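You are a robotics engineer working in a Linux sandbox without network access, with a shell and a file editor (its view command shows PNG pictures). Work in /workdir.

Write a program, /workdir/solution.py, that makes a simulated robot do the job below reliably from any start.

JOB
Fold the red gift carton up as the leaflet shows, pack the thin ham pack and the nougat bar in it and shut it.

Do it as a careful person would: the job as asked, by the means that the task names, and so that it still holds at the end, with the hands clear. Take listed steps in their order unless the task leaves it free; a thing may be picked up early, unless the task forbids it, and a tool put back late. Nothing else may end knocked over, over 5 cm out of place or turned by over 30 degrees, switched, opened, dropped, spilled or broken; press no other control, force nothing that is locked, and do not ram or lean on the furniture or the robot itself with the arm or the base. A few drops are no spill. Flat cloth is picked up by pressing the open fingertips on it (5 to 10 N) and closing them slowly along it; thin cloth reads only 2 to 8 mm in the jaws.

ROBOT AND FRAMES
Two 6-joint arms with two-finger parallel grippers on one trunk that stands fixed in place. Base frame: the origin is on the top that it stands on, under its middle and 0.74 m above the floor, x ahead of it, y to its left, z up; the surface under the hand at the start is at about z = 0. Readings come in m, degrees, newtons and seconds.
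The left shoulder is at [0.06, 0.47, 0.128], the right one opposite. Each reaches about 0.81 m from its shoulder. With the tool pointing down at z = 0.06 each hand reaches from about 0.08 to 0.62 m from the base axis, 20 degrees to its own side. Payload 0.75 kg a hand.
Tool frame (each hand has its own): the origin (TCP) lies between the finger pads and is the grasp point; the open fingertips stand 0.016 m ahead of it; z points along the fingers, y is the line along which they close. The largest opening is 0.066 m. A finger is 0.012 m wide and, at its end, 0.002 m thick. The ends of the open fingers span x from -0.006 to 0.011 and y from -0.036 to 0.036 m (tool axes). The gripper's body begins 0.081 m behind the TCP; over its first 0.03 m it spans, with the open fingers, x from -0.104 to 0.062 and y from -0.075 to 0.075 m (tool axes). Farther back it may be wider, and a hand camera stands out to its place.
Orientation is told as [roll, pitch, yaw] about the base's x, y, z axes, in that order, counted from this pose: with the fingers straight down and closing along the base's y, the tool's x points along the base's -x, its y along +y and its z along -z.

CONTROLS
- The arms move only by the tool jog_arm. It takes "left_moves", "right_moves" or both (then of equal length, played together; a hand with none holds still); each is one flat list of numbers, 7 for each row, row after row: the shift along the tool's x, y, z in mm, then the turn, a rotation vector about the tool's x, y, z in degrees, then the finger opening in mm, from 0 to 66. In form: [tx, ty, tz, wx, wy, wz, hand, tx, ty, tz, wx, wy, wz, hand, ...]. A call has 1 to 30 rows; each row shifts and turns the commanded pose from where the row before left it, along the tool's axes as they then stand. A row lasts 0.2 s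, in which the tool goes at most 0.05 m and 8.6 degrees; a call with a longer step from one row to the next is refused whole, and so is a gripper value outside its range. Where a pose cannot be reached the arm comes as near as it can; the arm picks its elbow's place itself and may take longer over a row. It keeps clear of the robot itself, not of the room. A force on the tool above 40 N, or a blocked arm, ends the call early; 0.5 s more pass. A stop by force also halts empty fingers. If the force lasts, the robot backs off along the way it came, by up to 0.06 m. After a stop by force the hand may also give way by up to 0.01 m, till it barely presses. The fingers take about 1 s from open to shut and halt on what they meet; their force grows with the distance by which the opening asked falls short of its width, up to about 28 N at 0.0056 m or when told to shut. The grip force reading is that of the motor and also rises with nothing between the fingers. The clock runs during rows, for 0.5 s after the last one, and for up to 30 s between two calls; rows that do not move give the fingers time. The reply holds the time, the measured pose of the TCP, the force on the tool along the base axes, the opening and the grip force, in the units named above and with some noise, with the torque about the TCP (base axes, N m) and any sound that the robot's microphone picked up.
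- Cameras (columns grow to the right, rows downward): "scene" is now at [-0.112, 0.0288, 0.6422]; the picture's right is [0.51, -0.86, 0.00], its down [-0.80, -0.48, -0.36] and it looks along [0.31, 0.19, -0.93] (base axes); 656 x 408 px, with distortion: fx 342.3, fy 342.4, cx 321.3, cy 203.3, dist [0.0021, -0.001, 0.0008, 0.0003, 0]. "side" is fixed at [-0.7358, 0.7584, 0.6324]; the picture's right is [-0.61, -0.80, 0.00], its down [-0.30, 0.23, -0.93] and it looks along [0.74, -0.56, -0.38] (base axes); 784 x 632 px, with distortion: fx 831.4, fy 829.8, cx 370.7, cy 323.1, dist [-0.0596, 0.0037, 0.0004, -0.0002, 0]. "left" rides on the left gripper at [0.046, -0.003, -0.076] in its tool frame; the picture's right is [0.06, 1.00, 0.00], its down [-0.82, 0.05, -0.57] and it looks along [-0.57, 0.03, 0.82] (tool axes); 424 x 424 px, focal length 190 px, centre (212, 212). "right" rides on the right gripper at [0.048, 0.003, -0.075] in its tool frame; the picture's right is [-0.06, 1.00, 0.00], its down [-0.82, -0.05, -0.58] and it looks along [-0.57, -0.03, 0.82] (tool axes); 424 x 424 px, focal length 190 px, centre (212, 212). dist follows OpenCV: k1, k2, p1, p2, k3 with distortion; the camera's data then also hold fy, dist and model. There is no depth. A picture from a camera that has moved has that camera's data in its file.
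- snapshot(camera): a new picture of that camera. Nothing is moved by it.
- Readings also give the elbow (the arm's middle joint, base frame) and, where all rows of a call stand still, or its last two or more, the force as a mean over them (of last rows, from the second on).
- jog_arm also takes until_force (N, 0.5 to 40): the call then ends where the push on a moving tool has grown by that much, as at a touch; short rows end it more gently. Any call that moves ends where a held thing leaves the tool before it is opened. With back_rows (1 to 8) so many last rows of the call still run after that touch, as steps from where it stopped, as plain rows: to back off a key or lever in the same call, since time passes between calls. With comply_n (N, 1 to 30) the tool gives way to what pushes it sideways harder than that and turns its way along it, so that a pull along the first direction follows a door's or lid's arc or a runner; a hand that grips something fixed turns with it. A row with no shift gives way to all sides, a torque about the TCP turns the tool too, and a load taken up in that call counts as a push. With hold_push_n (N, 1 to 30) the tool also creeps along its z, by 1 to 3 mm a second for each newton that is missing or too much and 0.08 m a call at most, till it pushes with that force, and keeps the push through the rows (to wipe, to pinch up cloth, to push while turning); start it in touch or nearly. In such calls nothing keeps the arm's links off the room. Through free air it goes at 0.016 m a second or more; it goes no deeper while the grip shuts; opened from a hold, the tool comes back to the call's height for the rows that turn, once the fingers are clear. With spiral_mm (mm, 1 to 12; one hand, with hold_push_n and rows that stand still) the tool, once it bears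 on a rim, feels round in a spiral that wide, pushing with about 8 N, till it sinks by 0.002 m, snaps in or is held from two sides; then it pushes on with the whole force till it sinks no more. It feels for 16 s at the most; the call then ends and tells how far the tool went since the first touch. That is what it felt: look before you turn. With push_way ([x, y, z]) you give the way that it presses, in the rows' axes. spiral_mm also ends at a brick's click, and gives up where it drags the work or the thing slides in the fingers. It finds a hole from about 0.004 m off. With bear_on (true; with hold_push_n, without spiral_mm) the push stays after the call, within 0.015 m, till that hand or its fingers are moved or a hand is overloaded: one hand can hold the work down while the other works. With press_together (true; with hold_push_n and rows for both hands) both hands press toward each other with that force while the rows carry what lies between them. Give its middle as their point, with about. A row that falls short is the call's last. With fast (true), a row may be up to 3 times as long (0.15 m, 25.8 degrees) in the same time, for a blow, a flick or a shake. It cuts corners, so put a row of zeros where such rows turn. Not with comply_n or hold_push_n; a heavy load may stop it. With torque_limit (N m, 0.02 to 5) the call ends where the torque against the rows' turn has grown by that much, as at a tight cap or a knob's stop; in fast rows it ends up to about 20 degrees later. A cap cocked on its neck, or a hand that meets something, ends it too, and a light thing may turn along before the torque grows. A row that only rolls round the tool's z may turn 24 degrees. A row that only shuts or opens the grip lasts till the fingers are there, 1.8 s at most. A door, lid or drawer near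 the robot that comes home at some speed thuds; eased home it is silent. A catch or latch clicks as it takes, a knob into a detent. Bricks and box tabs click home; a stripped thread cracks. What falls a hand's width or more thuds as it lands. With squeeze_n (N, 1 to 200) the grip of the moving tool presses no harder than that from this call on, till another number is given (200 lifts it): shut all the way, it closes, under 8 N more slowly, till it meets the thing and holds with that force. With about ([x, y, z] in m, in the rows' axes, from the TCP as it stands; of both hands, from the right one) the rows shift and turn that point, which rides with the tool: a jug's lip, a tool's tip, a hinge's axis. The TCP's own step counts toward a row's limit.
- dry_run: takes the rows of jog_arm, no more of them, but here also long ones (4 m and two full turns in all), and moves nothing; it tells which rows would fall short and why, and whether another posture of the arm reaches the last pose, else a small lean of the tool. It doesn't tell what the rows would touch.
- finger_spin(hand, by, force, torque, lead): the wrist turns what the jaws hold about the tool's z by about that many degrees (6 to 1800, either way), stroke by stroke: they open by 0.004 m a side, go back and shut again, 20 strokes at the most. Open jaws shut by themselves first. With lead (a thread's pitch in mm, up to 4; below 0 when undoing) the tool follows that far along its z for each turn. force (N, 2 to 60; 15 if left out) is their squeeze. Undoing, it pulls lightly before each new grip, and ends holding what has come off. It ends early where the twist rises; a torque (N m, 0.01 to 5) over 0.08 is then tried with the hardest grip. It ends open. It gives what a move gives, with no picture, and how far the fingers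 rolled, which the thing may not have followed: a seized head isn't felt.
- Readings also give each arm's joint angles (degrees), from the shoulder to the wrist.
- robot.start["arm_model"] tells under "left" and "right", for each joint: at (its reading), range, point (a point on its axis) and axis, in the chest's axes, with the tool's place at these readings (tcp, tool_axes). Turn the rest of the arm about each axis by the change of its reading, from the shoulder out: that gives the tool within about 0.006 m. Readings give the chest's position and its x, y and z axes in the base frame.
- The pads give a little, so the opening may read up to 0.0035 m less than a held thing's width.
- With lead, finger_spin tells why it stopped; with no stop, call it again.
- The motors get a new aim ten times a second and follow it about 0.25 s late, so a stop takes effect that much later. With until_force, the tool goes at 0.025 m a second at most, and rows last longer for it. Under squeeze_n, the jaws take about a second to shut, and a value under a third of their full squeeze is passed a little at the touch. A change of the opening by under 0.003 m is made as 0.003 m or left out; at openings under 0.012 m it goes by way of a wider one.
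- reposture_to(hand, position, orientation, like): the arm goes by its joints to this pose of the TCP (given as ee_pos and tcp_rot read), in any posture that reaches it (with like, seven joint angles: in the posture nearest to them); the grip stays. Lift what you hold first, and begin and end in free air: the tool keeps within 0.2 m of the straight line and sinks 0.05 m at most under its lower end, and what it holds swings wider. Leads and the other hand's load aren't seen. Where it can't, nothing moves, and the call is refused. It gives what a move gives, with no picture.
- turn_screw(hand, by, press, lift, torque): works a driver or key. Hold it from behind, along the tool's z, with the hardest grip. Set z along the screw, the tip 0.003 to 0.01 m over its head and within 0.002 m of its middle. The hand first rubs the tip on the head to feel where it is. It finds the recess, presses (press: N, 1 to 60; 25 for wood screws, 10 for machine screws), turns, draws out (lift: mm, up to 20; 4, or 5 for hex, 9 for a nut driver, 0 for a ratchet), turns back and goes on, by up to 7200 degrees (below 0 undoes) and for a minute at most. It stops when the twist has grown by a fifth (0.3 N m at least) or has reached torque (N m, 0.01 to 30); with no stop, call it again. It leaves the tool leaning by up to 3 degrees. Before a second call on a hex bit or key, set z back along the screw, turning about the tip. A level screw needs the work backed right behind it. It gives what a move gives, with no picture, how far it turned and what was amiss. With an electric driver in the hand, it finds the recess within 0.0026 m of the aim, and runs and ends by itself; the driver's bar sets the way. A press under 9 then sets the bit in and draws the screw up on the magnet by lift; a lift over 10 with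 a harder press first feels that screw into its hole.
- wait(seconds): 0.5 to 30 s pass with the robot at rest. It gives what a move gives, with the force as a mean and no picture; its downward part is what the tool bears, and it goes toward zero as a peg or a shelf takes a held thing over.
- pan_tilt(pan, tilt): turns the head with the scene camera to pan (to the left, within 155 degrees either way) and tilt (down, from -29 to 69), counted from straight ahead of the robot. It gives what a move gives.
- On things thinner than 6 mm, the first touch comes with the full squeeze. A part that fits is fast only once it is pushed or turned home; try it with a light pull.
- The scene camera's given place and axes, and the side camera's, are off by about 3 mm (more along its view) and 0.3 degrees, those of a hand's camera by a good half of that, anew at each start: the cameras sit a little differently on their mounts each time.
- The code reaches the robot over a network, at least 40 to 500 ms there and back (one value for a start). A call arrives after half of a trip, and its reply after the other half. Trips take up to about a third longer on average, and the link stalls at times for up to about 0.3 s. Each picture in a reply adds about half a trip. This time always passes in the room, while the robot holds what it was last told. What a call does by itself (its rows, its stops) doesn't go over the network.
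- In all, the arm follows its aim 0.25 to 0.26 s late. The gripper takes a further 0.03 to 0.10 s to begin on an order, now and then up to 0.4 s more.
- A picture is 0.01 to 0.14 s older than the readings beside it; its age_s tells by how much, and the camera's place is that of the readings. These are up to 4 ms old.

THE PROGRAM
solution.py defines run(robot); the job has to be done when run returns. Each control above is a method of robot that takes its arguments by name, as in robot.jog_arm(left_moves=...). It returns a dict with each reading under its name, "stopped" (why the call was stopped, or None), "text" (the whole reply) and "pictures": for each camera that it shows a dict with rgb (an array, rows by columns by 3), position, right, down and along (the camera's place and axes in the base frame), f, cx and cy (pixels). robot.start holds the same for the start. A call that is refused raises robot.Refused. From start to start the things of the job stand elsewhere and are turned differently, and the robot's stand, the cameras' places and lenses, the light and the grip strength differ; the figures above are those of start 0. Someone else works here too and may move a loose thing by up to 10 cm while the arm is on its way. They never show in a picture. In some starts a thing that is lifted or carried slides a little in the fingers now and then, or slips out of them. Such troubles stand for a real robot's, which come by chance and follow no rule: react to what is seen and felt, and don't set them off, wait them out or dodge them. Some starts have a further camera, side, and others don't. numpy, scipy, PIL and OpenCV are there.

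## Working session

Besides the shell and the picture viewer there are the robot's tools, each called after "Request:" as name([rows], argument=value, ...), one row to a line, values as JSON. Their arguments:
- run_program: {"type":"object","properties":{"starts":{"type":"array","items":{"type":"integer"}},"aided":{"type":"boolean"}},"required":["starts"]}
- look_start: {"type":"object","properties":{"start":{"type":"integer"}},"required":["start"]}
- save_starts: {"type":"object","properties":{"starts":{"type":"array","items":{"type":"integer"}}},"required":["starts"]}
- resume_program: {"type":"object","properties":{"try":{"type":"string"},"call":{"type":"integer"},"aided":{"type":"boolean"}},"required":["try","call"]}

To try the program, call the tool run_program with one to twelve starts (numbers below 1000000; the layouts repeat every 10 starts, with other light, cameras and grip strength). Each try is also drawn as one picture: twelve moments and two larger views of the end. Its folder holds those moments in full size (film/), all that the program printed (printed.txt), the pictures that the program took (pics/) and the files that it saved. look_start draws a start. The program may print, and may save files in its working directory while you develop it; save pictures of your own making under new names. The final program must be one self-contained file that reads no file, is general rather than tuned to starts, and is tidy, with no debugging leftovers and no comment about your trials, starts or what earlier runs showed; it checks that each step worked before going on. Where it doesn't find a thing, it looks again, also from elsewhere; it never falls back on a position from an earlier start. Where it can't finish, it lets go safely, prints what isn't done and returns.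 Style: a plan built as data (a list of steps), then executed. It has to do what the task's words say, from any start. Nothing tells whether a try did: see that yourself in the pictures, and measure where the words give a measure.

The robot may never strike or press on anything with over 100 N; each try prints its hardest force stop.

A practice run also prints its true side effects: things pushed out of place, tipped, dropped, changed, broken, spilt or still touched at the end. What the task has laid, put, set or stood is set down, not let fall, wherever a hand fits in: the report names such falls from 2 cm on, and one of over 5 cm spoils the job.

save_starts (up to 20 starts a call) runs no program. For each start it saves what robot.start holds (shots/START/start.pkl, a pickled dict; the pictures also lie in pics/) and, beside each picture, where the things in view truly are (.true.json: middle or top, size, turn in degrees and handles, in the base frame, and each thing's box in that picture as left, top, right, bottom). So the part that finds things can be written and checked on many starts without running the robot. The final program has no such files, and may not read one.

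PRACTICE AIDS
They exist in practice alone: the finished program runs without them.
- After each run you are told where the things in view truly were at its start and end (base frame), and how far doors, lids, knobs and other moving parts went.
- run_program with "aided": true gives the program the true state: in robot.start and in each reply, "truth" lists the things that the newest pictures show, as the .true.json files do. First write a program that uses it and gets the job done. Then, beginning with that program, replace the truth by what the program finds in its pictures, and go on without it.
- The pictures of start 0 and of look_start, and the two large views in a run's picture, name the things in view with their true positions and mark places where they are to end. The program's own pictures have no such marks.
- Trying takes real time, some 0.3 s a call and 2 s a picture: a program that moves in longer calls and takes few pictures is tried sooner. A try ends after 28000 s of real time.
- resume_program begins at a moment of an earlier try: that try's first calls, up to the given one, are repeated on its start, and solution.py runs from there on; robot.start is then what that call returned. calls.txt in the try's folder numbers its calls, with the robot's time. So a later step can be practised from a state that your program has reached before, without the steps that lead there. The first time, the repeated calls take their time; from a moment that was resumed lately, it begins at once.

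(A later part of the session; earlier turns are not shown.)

```bash
cd /workdir && ls && wc -l src/*.py && cat src/e_fold.py
```

```text
aid.py
cal1.py
cal2.py
crop.py
dev.sh
dv.py
ed.py
geo.py
keep
last.sh
lg.sh
lib.py
ln.sh
log.txt
mk.sh
mont.py
old
pics
plot.py
res.py
runs
shots
show.py
sm.sh
solution.py
src
start0
v
w1.py
w2.py
w3.py
  365 src/a_motion.py
  325 src/b_vision.py
  185 src/c_cell.py
  214 src/d_table.py
  408 src/e_fold.py
   70 src/f_plan.py
 1567 total


# ---------------------------------------------------------------- holding the carton down
#
# From here on points are in the carton's frame, with +x on each hand's own side.

FRONT, BACK, OUT, IN = (0, -1, 0), (0, 1, 0), (1, 0, 0), (-1, 0, 0)


@dataclass(frozen=True, eq=False)
class Hold:
    """Fingertips bearing on the carton: the tool's axes, and the way from free air to the spot."""
    axes: object
    path: tuple
    inward: float = 0.0
    force: float = 24.0
    gap: float = 0.0
    on_floor: bool = True


ON_BACK_WALL = Hold(aim(0, 42, 10), ((20, 50, 80), (-5, 70, 45), (-5, 70, 13), (-5, 70, 3)), on_floor=False)
ON_FLOOR = Hold(aim(0, 35, 65), ((30, 10, 90), (15, 10, 55), (15, 10, 13), (15, 10, 3)))
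ON_MIDDLE = Hold(aim(90, 23, -72), ((120, -50, 100), (10, -12, 75), (10, 11, 13), (10, 12, 3)), force=21)
BEFORE_LID = replace(ON_MIDDLE, path=((120, -50, 100), (25, -12, 75), (25, 19, 13), (25, 20, 3)))
ON_FLAT_END = Hold(aim(0, 35, 0), ((150, -10, 100), (136, 5, 70), (136, 5, 13), (136, 5, 3)))
ON_FLOOR_END = Hold(aim(0, 47, 0), ((110, -30, 100), (74, 0, 80), (74, 0, 13), (74, 0, 3)))
ON_END_WALL = Hold(aim(0, 62, 0), ((130, -40, 100), (75, -5, 70), (75, -5, 59)), 7)
# With the end wall's outer edge between the jaws, no finger can stray into the way of a wing.
ON_END_EDGE = Hold(aim(-90, 62, 0), ((135, -30, 95), (102, -15, 59), (82, -15, 56), (81.5, -15, 51)), 2, gap=12)
REST = To((200, -45, 115), aim(0, 50, 0), OPEN, free=True)


def release(cell, hand):
    spot, cell.holds[hand] = cell.holds[hand], None
    if spot:
        tip, _ = cell.pose(hand)
        cell.move(hand, To(push=SLACK), To(tip + (0, 0, 12), speed=60), *(To(point) for point in spot.path[-3::-1]))


def rest(cell, hand):
    release(cell, hand)
    cell.move(hand, REST)


def hold(cell, hand, spot, attempt=0, look=True):
    """Hold the carton down with one hand, and see where that has left it."""
    if cell.holds[OTHER[hand]]:
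        rest(cell, OTHER[hand])
    if cell.holds[hand] is not spot:
        release(cell, hand)
        cell.move(hand, To(spot.path[0], spot.axes, 2 * spot.gap, free=True))
        if look:
            cell.look()
        shift = cell.frame[hand].T @ (on_table(WORK_PLACE) - cell.origin)
        astray = look and spot is ON_MIDDLE and np.linalg.norm(shift) > 35
        if astray:
            cell.park(OTHER[hand])
        cell.holds[hand], point, force = spot, np.array(spot.path[-1], float), spot.force - 3 * (attempt % 2)
        cell.move(hand, *(To(point) for point in spot.path[1:-1]), To(point, gap=spot.gap, speed=40))
        if astray:
            cell.move(hand, To(push=(0, 0, -DRAG_FORCE)))
            drag(cell, hand, point, point + shift)
        cell.move(hand, To(point + astray * shift, push=(-spot.inward, 0, -force)), To(seconds=0.4),
                  To(push=(-spot.inward, 0, 4 - force)))
    if look:
        cell.look()
        if np.linalg.norm(cell.pose(hand)[0] - spot.path[-1]) > 14:
            raise Failed("the holding hand is off its spot")


def check_fold(cell, hinge, low, high, angles, cameras=(SCENE,)):
    """See that a hinge stands between two angles; `angles` are those it may have come to."""
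    shape = cell.look({hinge: angles}, cameras)
    if not low <= shape[hinge] <= high:
        cell.folds.update({key: shape[key] for key in cell.folds}, back=shape["back"] + shape["floor"])
        raise Failed(f"the {hinge} stands at {shape[hinge]:.0f} degrees")


# ---------------------------------------------------------------- the long walls
#
# Card springs back by about two fifths of its fold, so each fold is taken well past its
# angle and held there for some seconds.

def crease_back_hinge(cell, attempt, hand):
    """With the back wall held down, lift all that lies before it by the blank's front edge.

    No finger gets under flat card, so the finger pushes on the edge and lifts it by friction.
    The crease then keeps that edge off the table.
    """
    def lifted(angle, inward, upward, **pace):
        push = (0, inward * cos(angle) + upward * sin(angle), upward * cos(angle) - inward * sin(angle))
        return To((30, 43.5 - 140 * cos(angle), 1.5 + 140 * sin(angle)), jaw=FRONT, push=push, **pace)

    extra = 2 * attempt
    if not cell.folds:
        slide_blank(cell, attempt)
        cell.use_carton_frame()
    cell.move(hand, To((60, -120, 130), aim(0, 10, -90), 40, free=True))
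    hold(cell, OTHER[hand], ON_BACK_WALL, attempt)
    cell.move(hand, To((30, -106, 40), jaw=FRONT), To((30, -106, 10), jaw=FRONT), To((30, -106, 0), jaw=FRONT, speed=40),
              To(push=(0, 0, -5), seconds=0.4), To((30, -96.5, 0), jaw=FRONT, push=(0, 17 + extra, -5), seconds=1))
    cell.move(hand, To(seconds=0.6), lifted(2, 14 + extra, 0.5, seconds=0.6),
              *(lifted(angle, force + extra, up, speed=25)
                for angle, force, up in ((8, 13, 1.5), (16, 13, 2), (24, 12, 2), (31, 12, 2))))
    cell.pause(4)
    cell.move(hand, lifted(18, 3, 0, speed=60), To((30, -112, 40), jaw=FRONT, push=SLACK))
    cell.folds["back"] = 11
    check_fold(cell, "floor", 7, 25, range(0, 26, 3))


def raise_front_wall(cell, attempt, hand):
    """Put a finger under the lifted front wall, press the floor down, and fold the wall over."""
    def behind(angle, **way):
        return To((45, -43.5 - 42 * cos(angle), 1.5 + 42 * sin(angle)), jaw=FRONT, **way)

    if attempt:
        cell.move(hand, To((60, -130, 130), aim(0, 32, -90), 56, free=True))
        hold(cell, OTHER[hand], ON_BACK_WALL, attempt, look=False)
    cell.move(hand, To((45, -112, 30), aim(0, 32, -90), 56, jaw=FRONT), To((45, -112, 9), jaw=FRONT),
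              To((45, -84, 8), jaw=FRONT, speed=50))
    hold(cell, OTHER[hand], ON_FLOOR, attempt, look=False)
    cell.folds["front"] = max(17, cell.folds.get("front", 0))
    cell.look()
    cell.move(hand, *(behind(angle - 3, gap=gap, push=(0, 5 * sin(angle), 5 * cos(angle)), speed=35)
                      for angle, gap in ((30, 50), (45, 40), (60, 32), (75, 28), (90, 28), (105, 28), (120, 28),
                                         (134, 28), (148, 28))))
    cell.pause(9)
    cell.move(hand, *(behind(angle, push=SLACK, speed=70) for angle in (120, 100, 75)), To((45, -60, 90), jaw=FRONT),
              To((110, -20, 120)))
    rest(cell, hand)
    cell.folds["front"] = 85
    check_fold(cell, "front", 50, 100, range(5, 86, 10))


def raise_back_wall(cell, attempt, hand):
    """Take the lid's side edge between the jaws and swing it over, with the back wall."""
    def caged(angle, x=55, gap=34, speed=80):
        return To((x, 43.5 + 152 * cos(angle - 1), 1.5 + 152 * sin(angle - 1)),
                  aim(min(angle - 90, (angle - 90) / 4), 60, 0), gap, jaw=(0, sin(angle), -cos(angle)), speed=speed)

    holder = OTHER[hand]
    hold(cell, holder, ON_MIDDLE, attempt)
    start = cell.shape["back"] + 0.6 * cell.shape["lid"]
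    cell.move(hand, replace(caged(max(start + 6, 24), 150), free=True), caged(start - 1, 110, 40), caged(start - 1, 55, 40, 60))
    if start < 40:
        cell.move(hand, *(caged(angle) for angle in range(25, 86, 10)))
        cell.pause(3)
        cell.move(hand, *(caged(angle, speed=100) for angle in (70, 55, 42)))
        start = 42
    hold(cell, holder, ON_FLAT_END, attempt, look=False)
    cell.move(hand, *(caged(angle) for angle in np.linspace(start + 12, 154, 11)))
    cell.pause(9)
    cell.move(hand, *(caged(angle, speed=100) for angle in (135, 120, 105, 92, 82)), caged(82, 140))
    rest(cell, hand)
    cell.folds.update(back=84, lid=8)
    check_fold(cell, "back", 75, 95, range(4, 100, 8))


# ---------------------------------------------------------------- the ends

def fold_ear(cell, attempt, hand, wall):
    """Sweep an ear in and pinch it against its wall, from where it springs back to square."""
    way = 1 if wall == "front" else -1

    def at(x, depth, z, lean=54, jaw=(0, way, 0), **pace):
        return To((x, way * (depth - 43.5 - z * cos(84)), z), aim(0, lean, 0), jaw=jaw, **pace)

    hold(cell, OTHER[hand], ON_MIDDLE, attempt)
    cell.move(hand, at(150, -22, 50, gap=48, free=True), at(112, -20, 15), at(112, -6, 15, speed=60),
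              at(111, 8, 15, speed=40), at(104, 21, 15, speed=40), at(92, 29, 16, speed=50))
    cell.move(hand, at(78, 29, 19, 57, gap=40, speed=50), at(66, 24, 24, 60, gap=28, seconds=0.6),
              at(62, 17, 24, 60, gap=19, seconds=0.6), at(61, 6.5, 24, 60, None, gap=14, seconds=0.6))
    cell.pause(2.7)
    cell.move(hand, at(64, 25, 24, 60, gap=28, seconds=0.8), at(85, 25, 24, 60, gap=34, speed=60),
              at(125, 22, 24, 60, gap=44), at(175, 22, 50, 55))
    rest(cell, hand)
    cell.folds[f"{hand} {wall} ear"] = 89
    check_fold(cell, f"{hand} {wall} ear", 55, 125, range(-1, 90, 15))


def lift_end_flap(cell, attempt, hand):
    """Lift an end flap by friction on its edge, so that it keeps a gap for a finger."""
    def lifted(angle, inward, upward, radius=55, speed=30):
        push = (-inward * cos(angle) - upward * sin(angle), 0, upward * cos(angle) - inward * sin(angle))
        return To((142 + radius * cos(angle), -18, 1.5 + radius * sin(angle)), jaw=OUT, push=push, speed=speed)

    extra = 2 * attempt
    hold(cell, OTHER[hand], ON_MIDDLE, attempt)
    cell.move(hand, To((225, -18, 80), tilt(-90, 10, 0), 40, jaw=OUT, free=True), To((207, -18, 10), jaw=OUT),
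              To((207, -18, 0), jaw=OUT, speed=40), To(push=(0, 0, -5), seconds=0.4),
              To((197, -18, 0), jaw=OUT, push=(-12 - extra, 0, -5), seconds=1))
    cell.move(hand, To(seconds=0.6), *(lifted(angle, force + extra, up) for angle, force, up in
                                       ((3, 10, 0.5), (12, 9, 2), (25, 8, 2), (40, 7, 2), (52, 5, 2))))
    cell.pause(2.5)
    cell.move(hand, lifted(30, 1, 0, 57, 40), To((212, -18, 25), jaw=OUT, push=SLACK), To((260, -18, 60), jaw=OUT))
    cell.folds[f"{hand} wall top"] = 18
    check_fold(cell, f"{hand} wall top", 10, 50, range(0, 41, 6))


def close_end(cell, attempt, hand, spot):
    """Raise an outer wall, roll the inner wall over the ears, and press it till its tab clicks.

    The wall top lies between two hinges. A push far from them bends only the weaker one,
    and the tab then misses its slot.
    """
    def outer(radius, angle, lean=None, gap=None, speed=60, **way):
        return To((85.6 + radius * cos(angle), 0, 1.5 + radius * sin(angle)), lean and tilt(-90, *lean), gap,
                  jaw=OUT, speed=speed, **way)

    def inner(radius, angle, jaw, lean=None, gap=None, **way):
        return To((79 - radius * sin(angle), 0, 54.6 + radius * cos(angle)), lean and tilt(-90, *lean), gap,
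                  jaw=jaw, **way)

    hold(cell, OTHER[hand], spot, attempt)
    clicks, panels = cell.clicks, [f"{hand} {panel}" for panel in ("outer wall", "wall top", "inner wall")]
    if cell.folds.get(panels[2]):       # rolled before and sprung half open, so crease the wall top anew
        cell.move(hand, To((190, 0, 70), tilt(-90, 55, 8), OPEN, jaw=OUT, free=True), To((160, 0, 22), jaw=OUT),
                  outer(48, 24), outer(46, 45, speed=40), outer(46, 68, speed=40), outer(46, 87, (60, 8), 50, speed=40))
        cell.move(hand, outer(44, 89, gap=23, seconds=1.2), outer(36, 89, push=(-2, 0, -20), seconds=1), To(seconds=3))
        cell.move(hand, outer(44, 88, push=SLACK), outer(44, 87, (45, 12), 50, seconds=1.2),
                  outer(40, 86, (30, 16), speed=40))
    else:
        cell.move(hand, To((235, 0, 60), tilt(-90, 34, 0), 52, jaw=OUT, free=True), To((215, 0, 25), jaw=OUT),
                  To((212, 0, 7), jaw=OUT), To((186, 0, 6), jaw=OUT, speed=40))
        cell.move(hand, outer(94, 12, speed=40), outer(87, 28), outer(81, 45, (34, 10)), outer(77, 62, (32, 12)),
                  outer(76, 80, (30, 12)), inner(22, 12, OUT, push=(-1, 0, -1), speed=60))
        cell.move(hand, inner(21, 40, OUT, push=(-2, 0, -3), speed=40), inner(24, 68, OUT, gap=44, speed=40),
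                  inner(34, 85, OUT, (25, 14), 26, push=SLACK, speed=30), inner(34, 85, OUT, gap=0, seconds=0.8))
        cell.move(hand, inner(35, 62, None, (3, 16), speed=60), inner(35, 62, IN, gap=62, seconds=1.8),
                  inner(35, 70, IN, (24, 16), speed=60))
    cell.folds.update(zip(panels, (50, 55, 36)))
    cell.move(hand, inner(35, 90, IN, (24, 16), 49, seconds=0.8))
    cell.move(hand, inner(37, 112, IN, (16, 18), 46, speed=30), inner(41, 135, IN, (8, 18), 40, speed=30),
              inner(44, 155, IN, (5, 20), 29, push=(-2, 0, -3), speed=30))
    cell.make_up(hand)
    cell.move(hand, To((82.3, 0, 16), tilt(-90, 3, 20), 0, SLACK, seconds=1.6))
    cell.move(hand, To(seconds=0.4), squeeze_n=12)
    cell.move(hand, To((82.3, 0, 7), push=(0, 0, -19), seconds=1.6), To(seconds=0.6))
    doubled = 7 < cell.width(hand) < 12
    cell.move(hand, To(push=SLACK), To(gap=28, seconds=0.8), squeeze_n=FIRM)
    cell.move(hand, To((82.3, -20, 80), speed=60), To((130, -50, 100)))
    if doubled:
        cell.move(hand, To((130, -40, 100), aim(0, 62, 0), 0, free=True), To((74, -5, 70)), To((74, -5, 59), speed=40),
                  To(push=(0, 0, -20), seconds=1))
        cell.move(hand, To(push=SLACK), To((76, -5, 75), speed=60), To((130, -40, 100)))
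    rest(cell, hand)
    if not doubled or (cell.clicks == clicks and not attempt):
        raise Failed(f"the {hand} end hasn't clicked home")
    cell.folds.update(dict.fromkeys(panels, 90), front=88, back=88)
    check_fold(cell, panels[0], 78, 100, range(0, 91, 10))
    cell.locked.update(panels, ("front", "back", f"{hand} front ear", f"{hand} back ear"))


# ---------------------------------------------------------------- the lid

def on_lid(lid, along, above=0.0):
    """(y, z) of a point on the lid, or `above` its outside, for the lid's angle from upright."""
    return np.array([44 - along * sin(lid) + above * cos(lid), 54.5 + along * cos(lid) + above * sin(lid)])


def on_tuck(lid, tuck, along, above=0.0):
    return on_lid(lid, 83.8) + on_lid(lid + tuck, along, above) - on_lid(0, 0)


def lid_lean(cell):
    return cell.shape["back"] + cell.shape["lid"] - 90


def bend_lid(cell, attempt, hand, bent, rests):
    """Take the tuck flap by its side and hold the lid and the flap at the angles `bent`,
    from where they spring back to `rests`."""
    def at(lid, tuck, along=14, **way):
        return To((25 + 0.6 * (along - 14), *on_tuck(lid, tuck, along)), rolled(lid + tuck, 35), **way)

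    def sweep(start, end):
        count = int(np.abs(np.subtract(end, start)).max() / 10) + 2
        return [at(*angles, speed=80) for angles in np.linspace(start, end, count)[1:]]

    hold(cell, OTHER[hand], ON_MIDDLE, attempt)
    start, sprung = (lid_lean(cell), cell.shape["tuck"]), np.add(rests, 0.15 * np.subtract(bent, rests))
    cell.move(hand, To((150, 10, 160)), at(*start, 70, gap=40, free=True), at(*start, speed=80), To(gap=0, seconds=1.2))
    if cell.shape["back"] < 85:     # draw the back wall up first, till its ear catches in the end wall
        cell.move(hand, *sweep(start, (22, start[1])))
        start = 22, start[1]
    cell.move(hand, *sweep(start, bent))
    cell.pause(4.7)
    cell.move(hand, *sweep(bent, sprung), To(gap=40, seconds=1), at(*sprung, 70), To((150, 20, 190)))
    rest(cell, hand)
    cell.folds.update(lid=rests[0], tuck=rests[1])
    check_fold(cell, "lid", rests[0] - 20, rests[0] + 12, range(-58, 18, 10))
    check_fold(cell, "tuck", rests[1] - 20, rests[1] + 25, range(0, 81, 10))


def fold_wing(cell, attempt, hand):
    """Sweep a wing in and pinch it against the lid, from where it springs back to square.

    The sweep draws the lid upright, where the holding hand's body stops it.
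    """
    def at(x, depth, push=SLACK, jaw=FRONT, lid=None, **pace):
        point = on_lid(lean if lid is None else lid, 43, -depth)
        return To((x, *point), rolled(lean, 68), jaw=jaw, push=turn(x=lean) @ push, **pace)

    hold(cell, OTHER[hand], BEFORE_LID, attempt)
    lean = lid_lean(cell)
    cell.move(hand, at(170, -10, gap=48, free=True), at(150, -25), at(109, -23))
    cell.move(hand, at(109, -8, speed=60), at(108, 12, (0, -4, 0), lid=2, speed=40),
              at(100, 26, (-2, -3, 0), lid=3, speed=40), at(84, 33, (-3, -1, 0), lid=2, speed=50))
    cell.move(hand, at(68, 31, (-3, 1, 0), lid=lean / 2, speed=50), at(56, 24, (-2, 2, 0), speed=50),
              at(52, 15, speed=50), at(51, 4.5, jaw=None, gap=13, seconds=0.8))
    cell.pause(4.7)
    cell.move(hand, at(56, 22, gap=44, seconds=0.8), at(135, 22))
    rest(cell, hand)
    cell.folds[f"{hand} wing"] = 95
    check_fold(cell, f"{hand} wing", 75, 130, range(5, 96, 15))


PLAY = 11       # how far from the middle the goods may lie and leave room for the wings


def offset_of(cell, hand, goods, top, across):
    """Where along the carton the hand's camera shows a thing whose top is at that height; None if it doesn't."""
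    yaws = [cell.shape["yaw"] + half + angle for half in (0, 180) for angle in range(-15, 16, 3)]
    score, place = goods.find(cell.picture(hand), cell.origin + (0, 0, top), (60, across), yaws, 1.5, SHADED_CARD)
    return cell.to_frame(hand, on_table(place), np.eye(3))[0][0] if score > 0.55 else None


def pack(cell, attempt, goods, level):
    """Lay a thing in the middle of the carton, on what lies at the height `level`."""
    def approach(lean):
        return To((130, -100, 85), aim(0) @ lean, free=True), To((20, -50, 85), rolled(4, 0) @ lean), To((0, -3, 85))

    def leave():
        cell.move(hand, To((20, -50, 95)), To((150, -90, 110)))
        cell.park(hand)

    def lay_down():
        check_grip(cell, hand, goods)
        tip, _ = cell.pose(hand)
        slid = offset_of(cell, hand, goods, tip[2] + goods.size[2] - GRIP_HEIGHT, 10) or 0
        cell.move(hand, To((-slid, 1, 60)), To((-slid, 2, level + GRIP_HEIGHT + 2), speed=40), carrying=True)
        let_go_of(cell, hand)
        cell.move(hand, To((-slid, 0, 70), speed=80), To((0, -3, 95), rolled(4, 0), speed=80))

    for hand in SIDE:
        release(cell, hand)
        cell.park(hand)
    cell.look()
    hand, offset = hand_for(cell.places[goods]), None
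    if attempt:
        cell.move(hand, To(gap=45), *approach(turn()))
        offset = offset_of(cell, hand, goods, level + goods.size[2], 24)
        if offset is None:
            leave()
    if offset is None:
        locate(cell, goods)
        hand, lean = pick(cell, goods, attempt)
        cell.look()
        cell.move(hand, To((160, -130, 45), aim(0) @ lean, free=True), *approach(lean), carrying=True)
        lay_down()
    elif abs(offset) > PLAY:
        raised = (52 - level) / 2 * (abs(offset) > 20)      # one end lies on a wall
        cell.move(hand, To((offset / 2, 1, 70), gap=54), To((offset / 2, 1, level + raised + GRIP_HEIGHT), speed=40))
        cell.move(hand, To(gap=0, seconds=2), squeeze_n=GENTLE)
        cell.move(hand, To((0, -3, 85), speed=50), carrying=True)
        lay_down()
    offset = offset_of(cell, hand, goods, level + goods.size[2], 24)
    leave()
    if offset is None or abs(offset) > PLAY:
        raise Failed(f"the {goods.name} isn't seen in the middle of the carton")


def shut_lid(cell, attempt, hand):
    """Push the lid over, bend the tuck flap in between the jaws, guide it behind the front wall, and press."""
    def closing(lid, force, radial=0.0):
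        return 0, radial * sin(lid) - force * cos(lid), -force * sin(lid) - radial * cos(lid)

    def behind(lid, roll, out, gap, force=2.5, **pace):
        point = on_lid(lid, 61, 2 + 6 * sin(out) * abs(sin(lid - roll))) if lid > 0 else on_lid(lid, 83.8) + (4, -23)
        return To((20, *point), rolled(roll, out), gap, closing(lid, force), BACK, **pace)

    def caged(lid, tuck, force, radial, seconds=0.8):
        rear, fore = on_lid(lid, 60, 1.5), on_tuck(lid, tuck, 26, 1.5)
        roll = azimuth(rear - fore)
        middle = (rear + fore) / 2 + 1.5 * np.array([-sin(roll), cos(roll)])
        return To((20, *middle), rolled(roll, 15), np.linalg.norm(rear - fore), closing(lid, force, radial), seconds=seconds)

    holder = OTHER[hand]
    rest(cell, holder)
    hold(cell, holder, ON_END_EDGE, attempt)
    cell.move(hand, To((150, 40, 200), rolled(-25, 40), 0, free=True), To((70, 120, 170)), To((20, 112, 102), speed=80))
    cell.move(hand, *(behind(lid, min(-27, -0.85 * lid), 31.6 - 0.3 * lid, 0, speed=60) for lid in range(-38, 53, 10)))
    if np.linalg.norm(cell.pose(hand)[0] - behind(52, -44, 16, 0).point) > 11:
        raise Failed("something stops the lid")
    cell.move(hand, behind(52, -46, 15, 50, seconds=1.6))
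    cell.move(hand, caged(50, 60, 2.5, 0, 1.4))
    cell.move(hand, caged(48, 80, 2.3, 3), caged(48, 100, 2.3, 4.5), caged(49, 118, 2.3, 5))
    cell.move(hand, caged(58, 118, 2.5, 5), caged(68, 116, 2.5, 4.5))
    cell.move(hand, behind(70, 20, 15, 48, 3, seconds=1), behind(72, -12, 15, 48, 3, seconds=1))
    rest(cell, holder)
    cell.move(hand, behind(80, -12, 15, 48, 4, speed=40), behind(90, -12, 15, 48, 5, speed=40),
              To(push=(0, 0, -8), seconds=0.6))
    cell.pause(6)
    cell.move(hand, To(push=SLACK), To(cell.pose(hand)[0] + (0, 0, 25), speed=80), To((150, -30, 130)))
    rest(cell, hand)
    cell.pause(4)
    cell.folds.update(lid=91, tuck=89)
    check_fold(cell, "lid", 82, 100, range(1, 92, 10), (SCENE, LEFT, RIGHT))
    check_fold(cell, "tuck", 75, 105, range(9, 90, 20), (SCENE, LEFT, RIGHT))
```

```bash
cd /workdir && diff keep/src_060/e_fold.py src/e_fold.py
```

```text
201,202c201,206
<     """Raise an outer wall, roll the inner wall over the ears, and press it till its tab clicks."""
<     def outer(radius, angle, lean=None, gap=None, speed=60):
---
>     """Raise an outer wall, roll the inner wall over the ears, and press it till its tab clicks.
> 
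>     The wall top lies between two hinges. A push far from them bends only the weaker one,
>     and the tab then misses its slot.
>     """
>     def outer(radius, angle, lean=None, gap=None, speed=60, **way):
204c208
<                   jaw=OUT, speed=speed)
---
>                   jaw=OUT, speed=speed, **way)
206c210
<     def inner(radius, angle, jaw, lean=None, gap=None, **pace):
---
>     def inner(radius, angle, jaw, lean=None, gap=None, **way):
208c212
<                   jaw=jaw, **pace)
---
>                   jaw=jaw, **way)
212,215c216,221
<     if cell.folds.get(panels[2]):       # rolled before, and sprung half open
<         cell.move(hand, To((190, 0, 70), tilt(-90, 55, 8), 62, jaw=OUT, free=True), To((160, 0, 22), jaw=OUT),
<                   outer(48, 24), outer(46, 45, (55, 10), speed=40), outer(44, 68, (45, 12), speed=40),
<                   outer(40, 85, (30, 16), speed=40))
---
>     if cell.folds.get(panels[2]):       # rolled before and sprung half open, so crease the wall top anew
>         cell.move(hand, To((190, 0, 70), tilt(-90, 55, 8), OPEN, jaw=OUT, free=True), To((160, 0, 22), jaw=OUT),
>                   outer(48, 24), outer(46, 45, speed=40), outer(46, 68, speed=40), outer(46, 87, (60, 8), 50, speed=40))
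>         cell.move(hand, outer(44, 89, gap=23, seconds=1.2), outer(36, 89, push=(-2, 0, -20), seconds=1), To(seconds=3))
>         cell.move(hand, outer(44, 88, push=SLACK), outer(44, 87, (45, 12), 50, seconds=1.2),
>                   outer(40, 86, (30, 16), speed=40))
217c223
<         cell.move(hand, To((235, 0, 60), tilt(-90, 34, 0), 50, jaw=OUT, free=True), To((215, 0, 25), jaw=OUT),
---
>         cell.move(hand, To((235, 0, 60), tilt(-90, 34, 0), 52, jaw=OUT, free=True), To((215, 0, 25), jaw=OUT),
219,224c225,230
<         cell.move(hand, outer(94, 12, speed=40), outer(88, 28), outer(88, 45, (34, 10), 40),
<                   outer(88, 62, (32, 12), 34), outer(88, 80, (30, 12), 30), inner(34, 20, OUT, speed=60))
<         cell.move(hand, inner(34, 50, OUT, speed=40), inner(34, 85, OUT, (25, 14), 26, speed=30),
<                   inner(34, 85, OUT, gap=0, seconds=0.8))
<         cell.move(hand, inner(35, 70, None, (3, 16), speed=60), inner(35, 70, IN, gap=62, seconds=1.8),
<                   inner(35, 76, IN, (24, 16), speed=60))
---
>         cell.move(hand, outer(94, 12, speed=40), outer(87, 28), outer(81, 45, (34, 10)), outer(77, 62, (32, 12)),
>                   outer(76, 80, (30, 12)), inner(22, 12, OUT, push=(-1, 0, -1), speed=60))
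>         cell.move(hand, inner(21, 40, OUT, push=(-2, 0, -3), speed=40), inner(24, 68, OUT, gap=44, speed=40),
>                   inner(34, 85, OUT, (25, 14), 26, push=SLACK, speed=30), inner(34, 85, OUT, gap=0, seconds=0.8))
>         cell.move(hand, inner(35, 62, None, (3, 16), speed=60), inner(35, 62, IN, gap=62, seconds=1.8),
>                   inner(35, 70, IN, (24, 16), speed=60))
```

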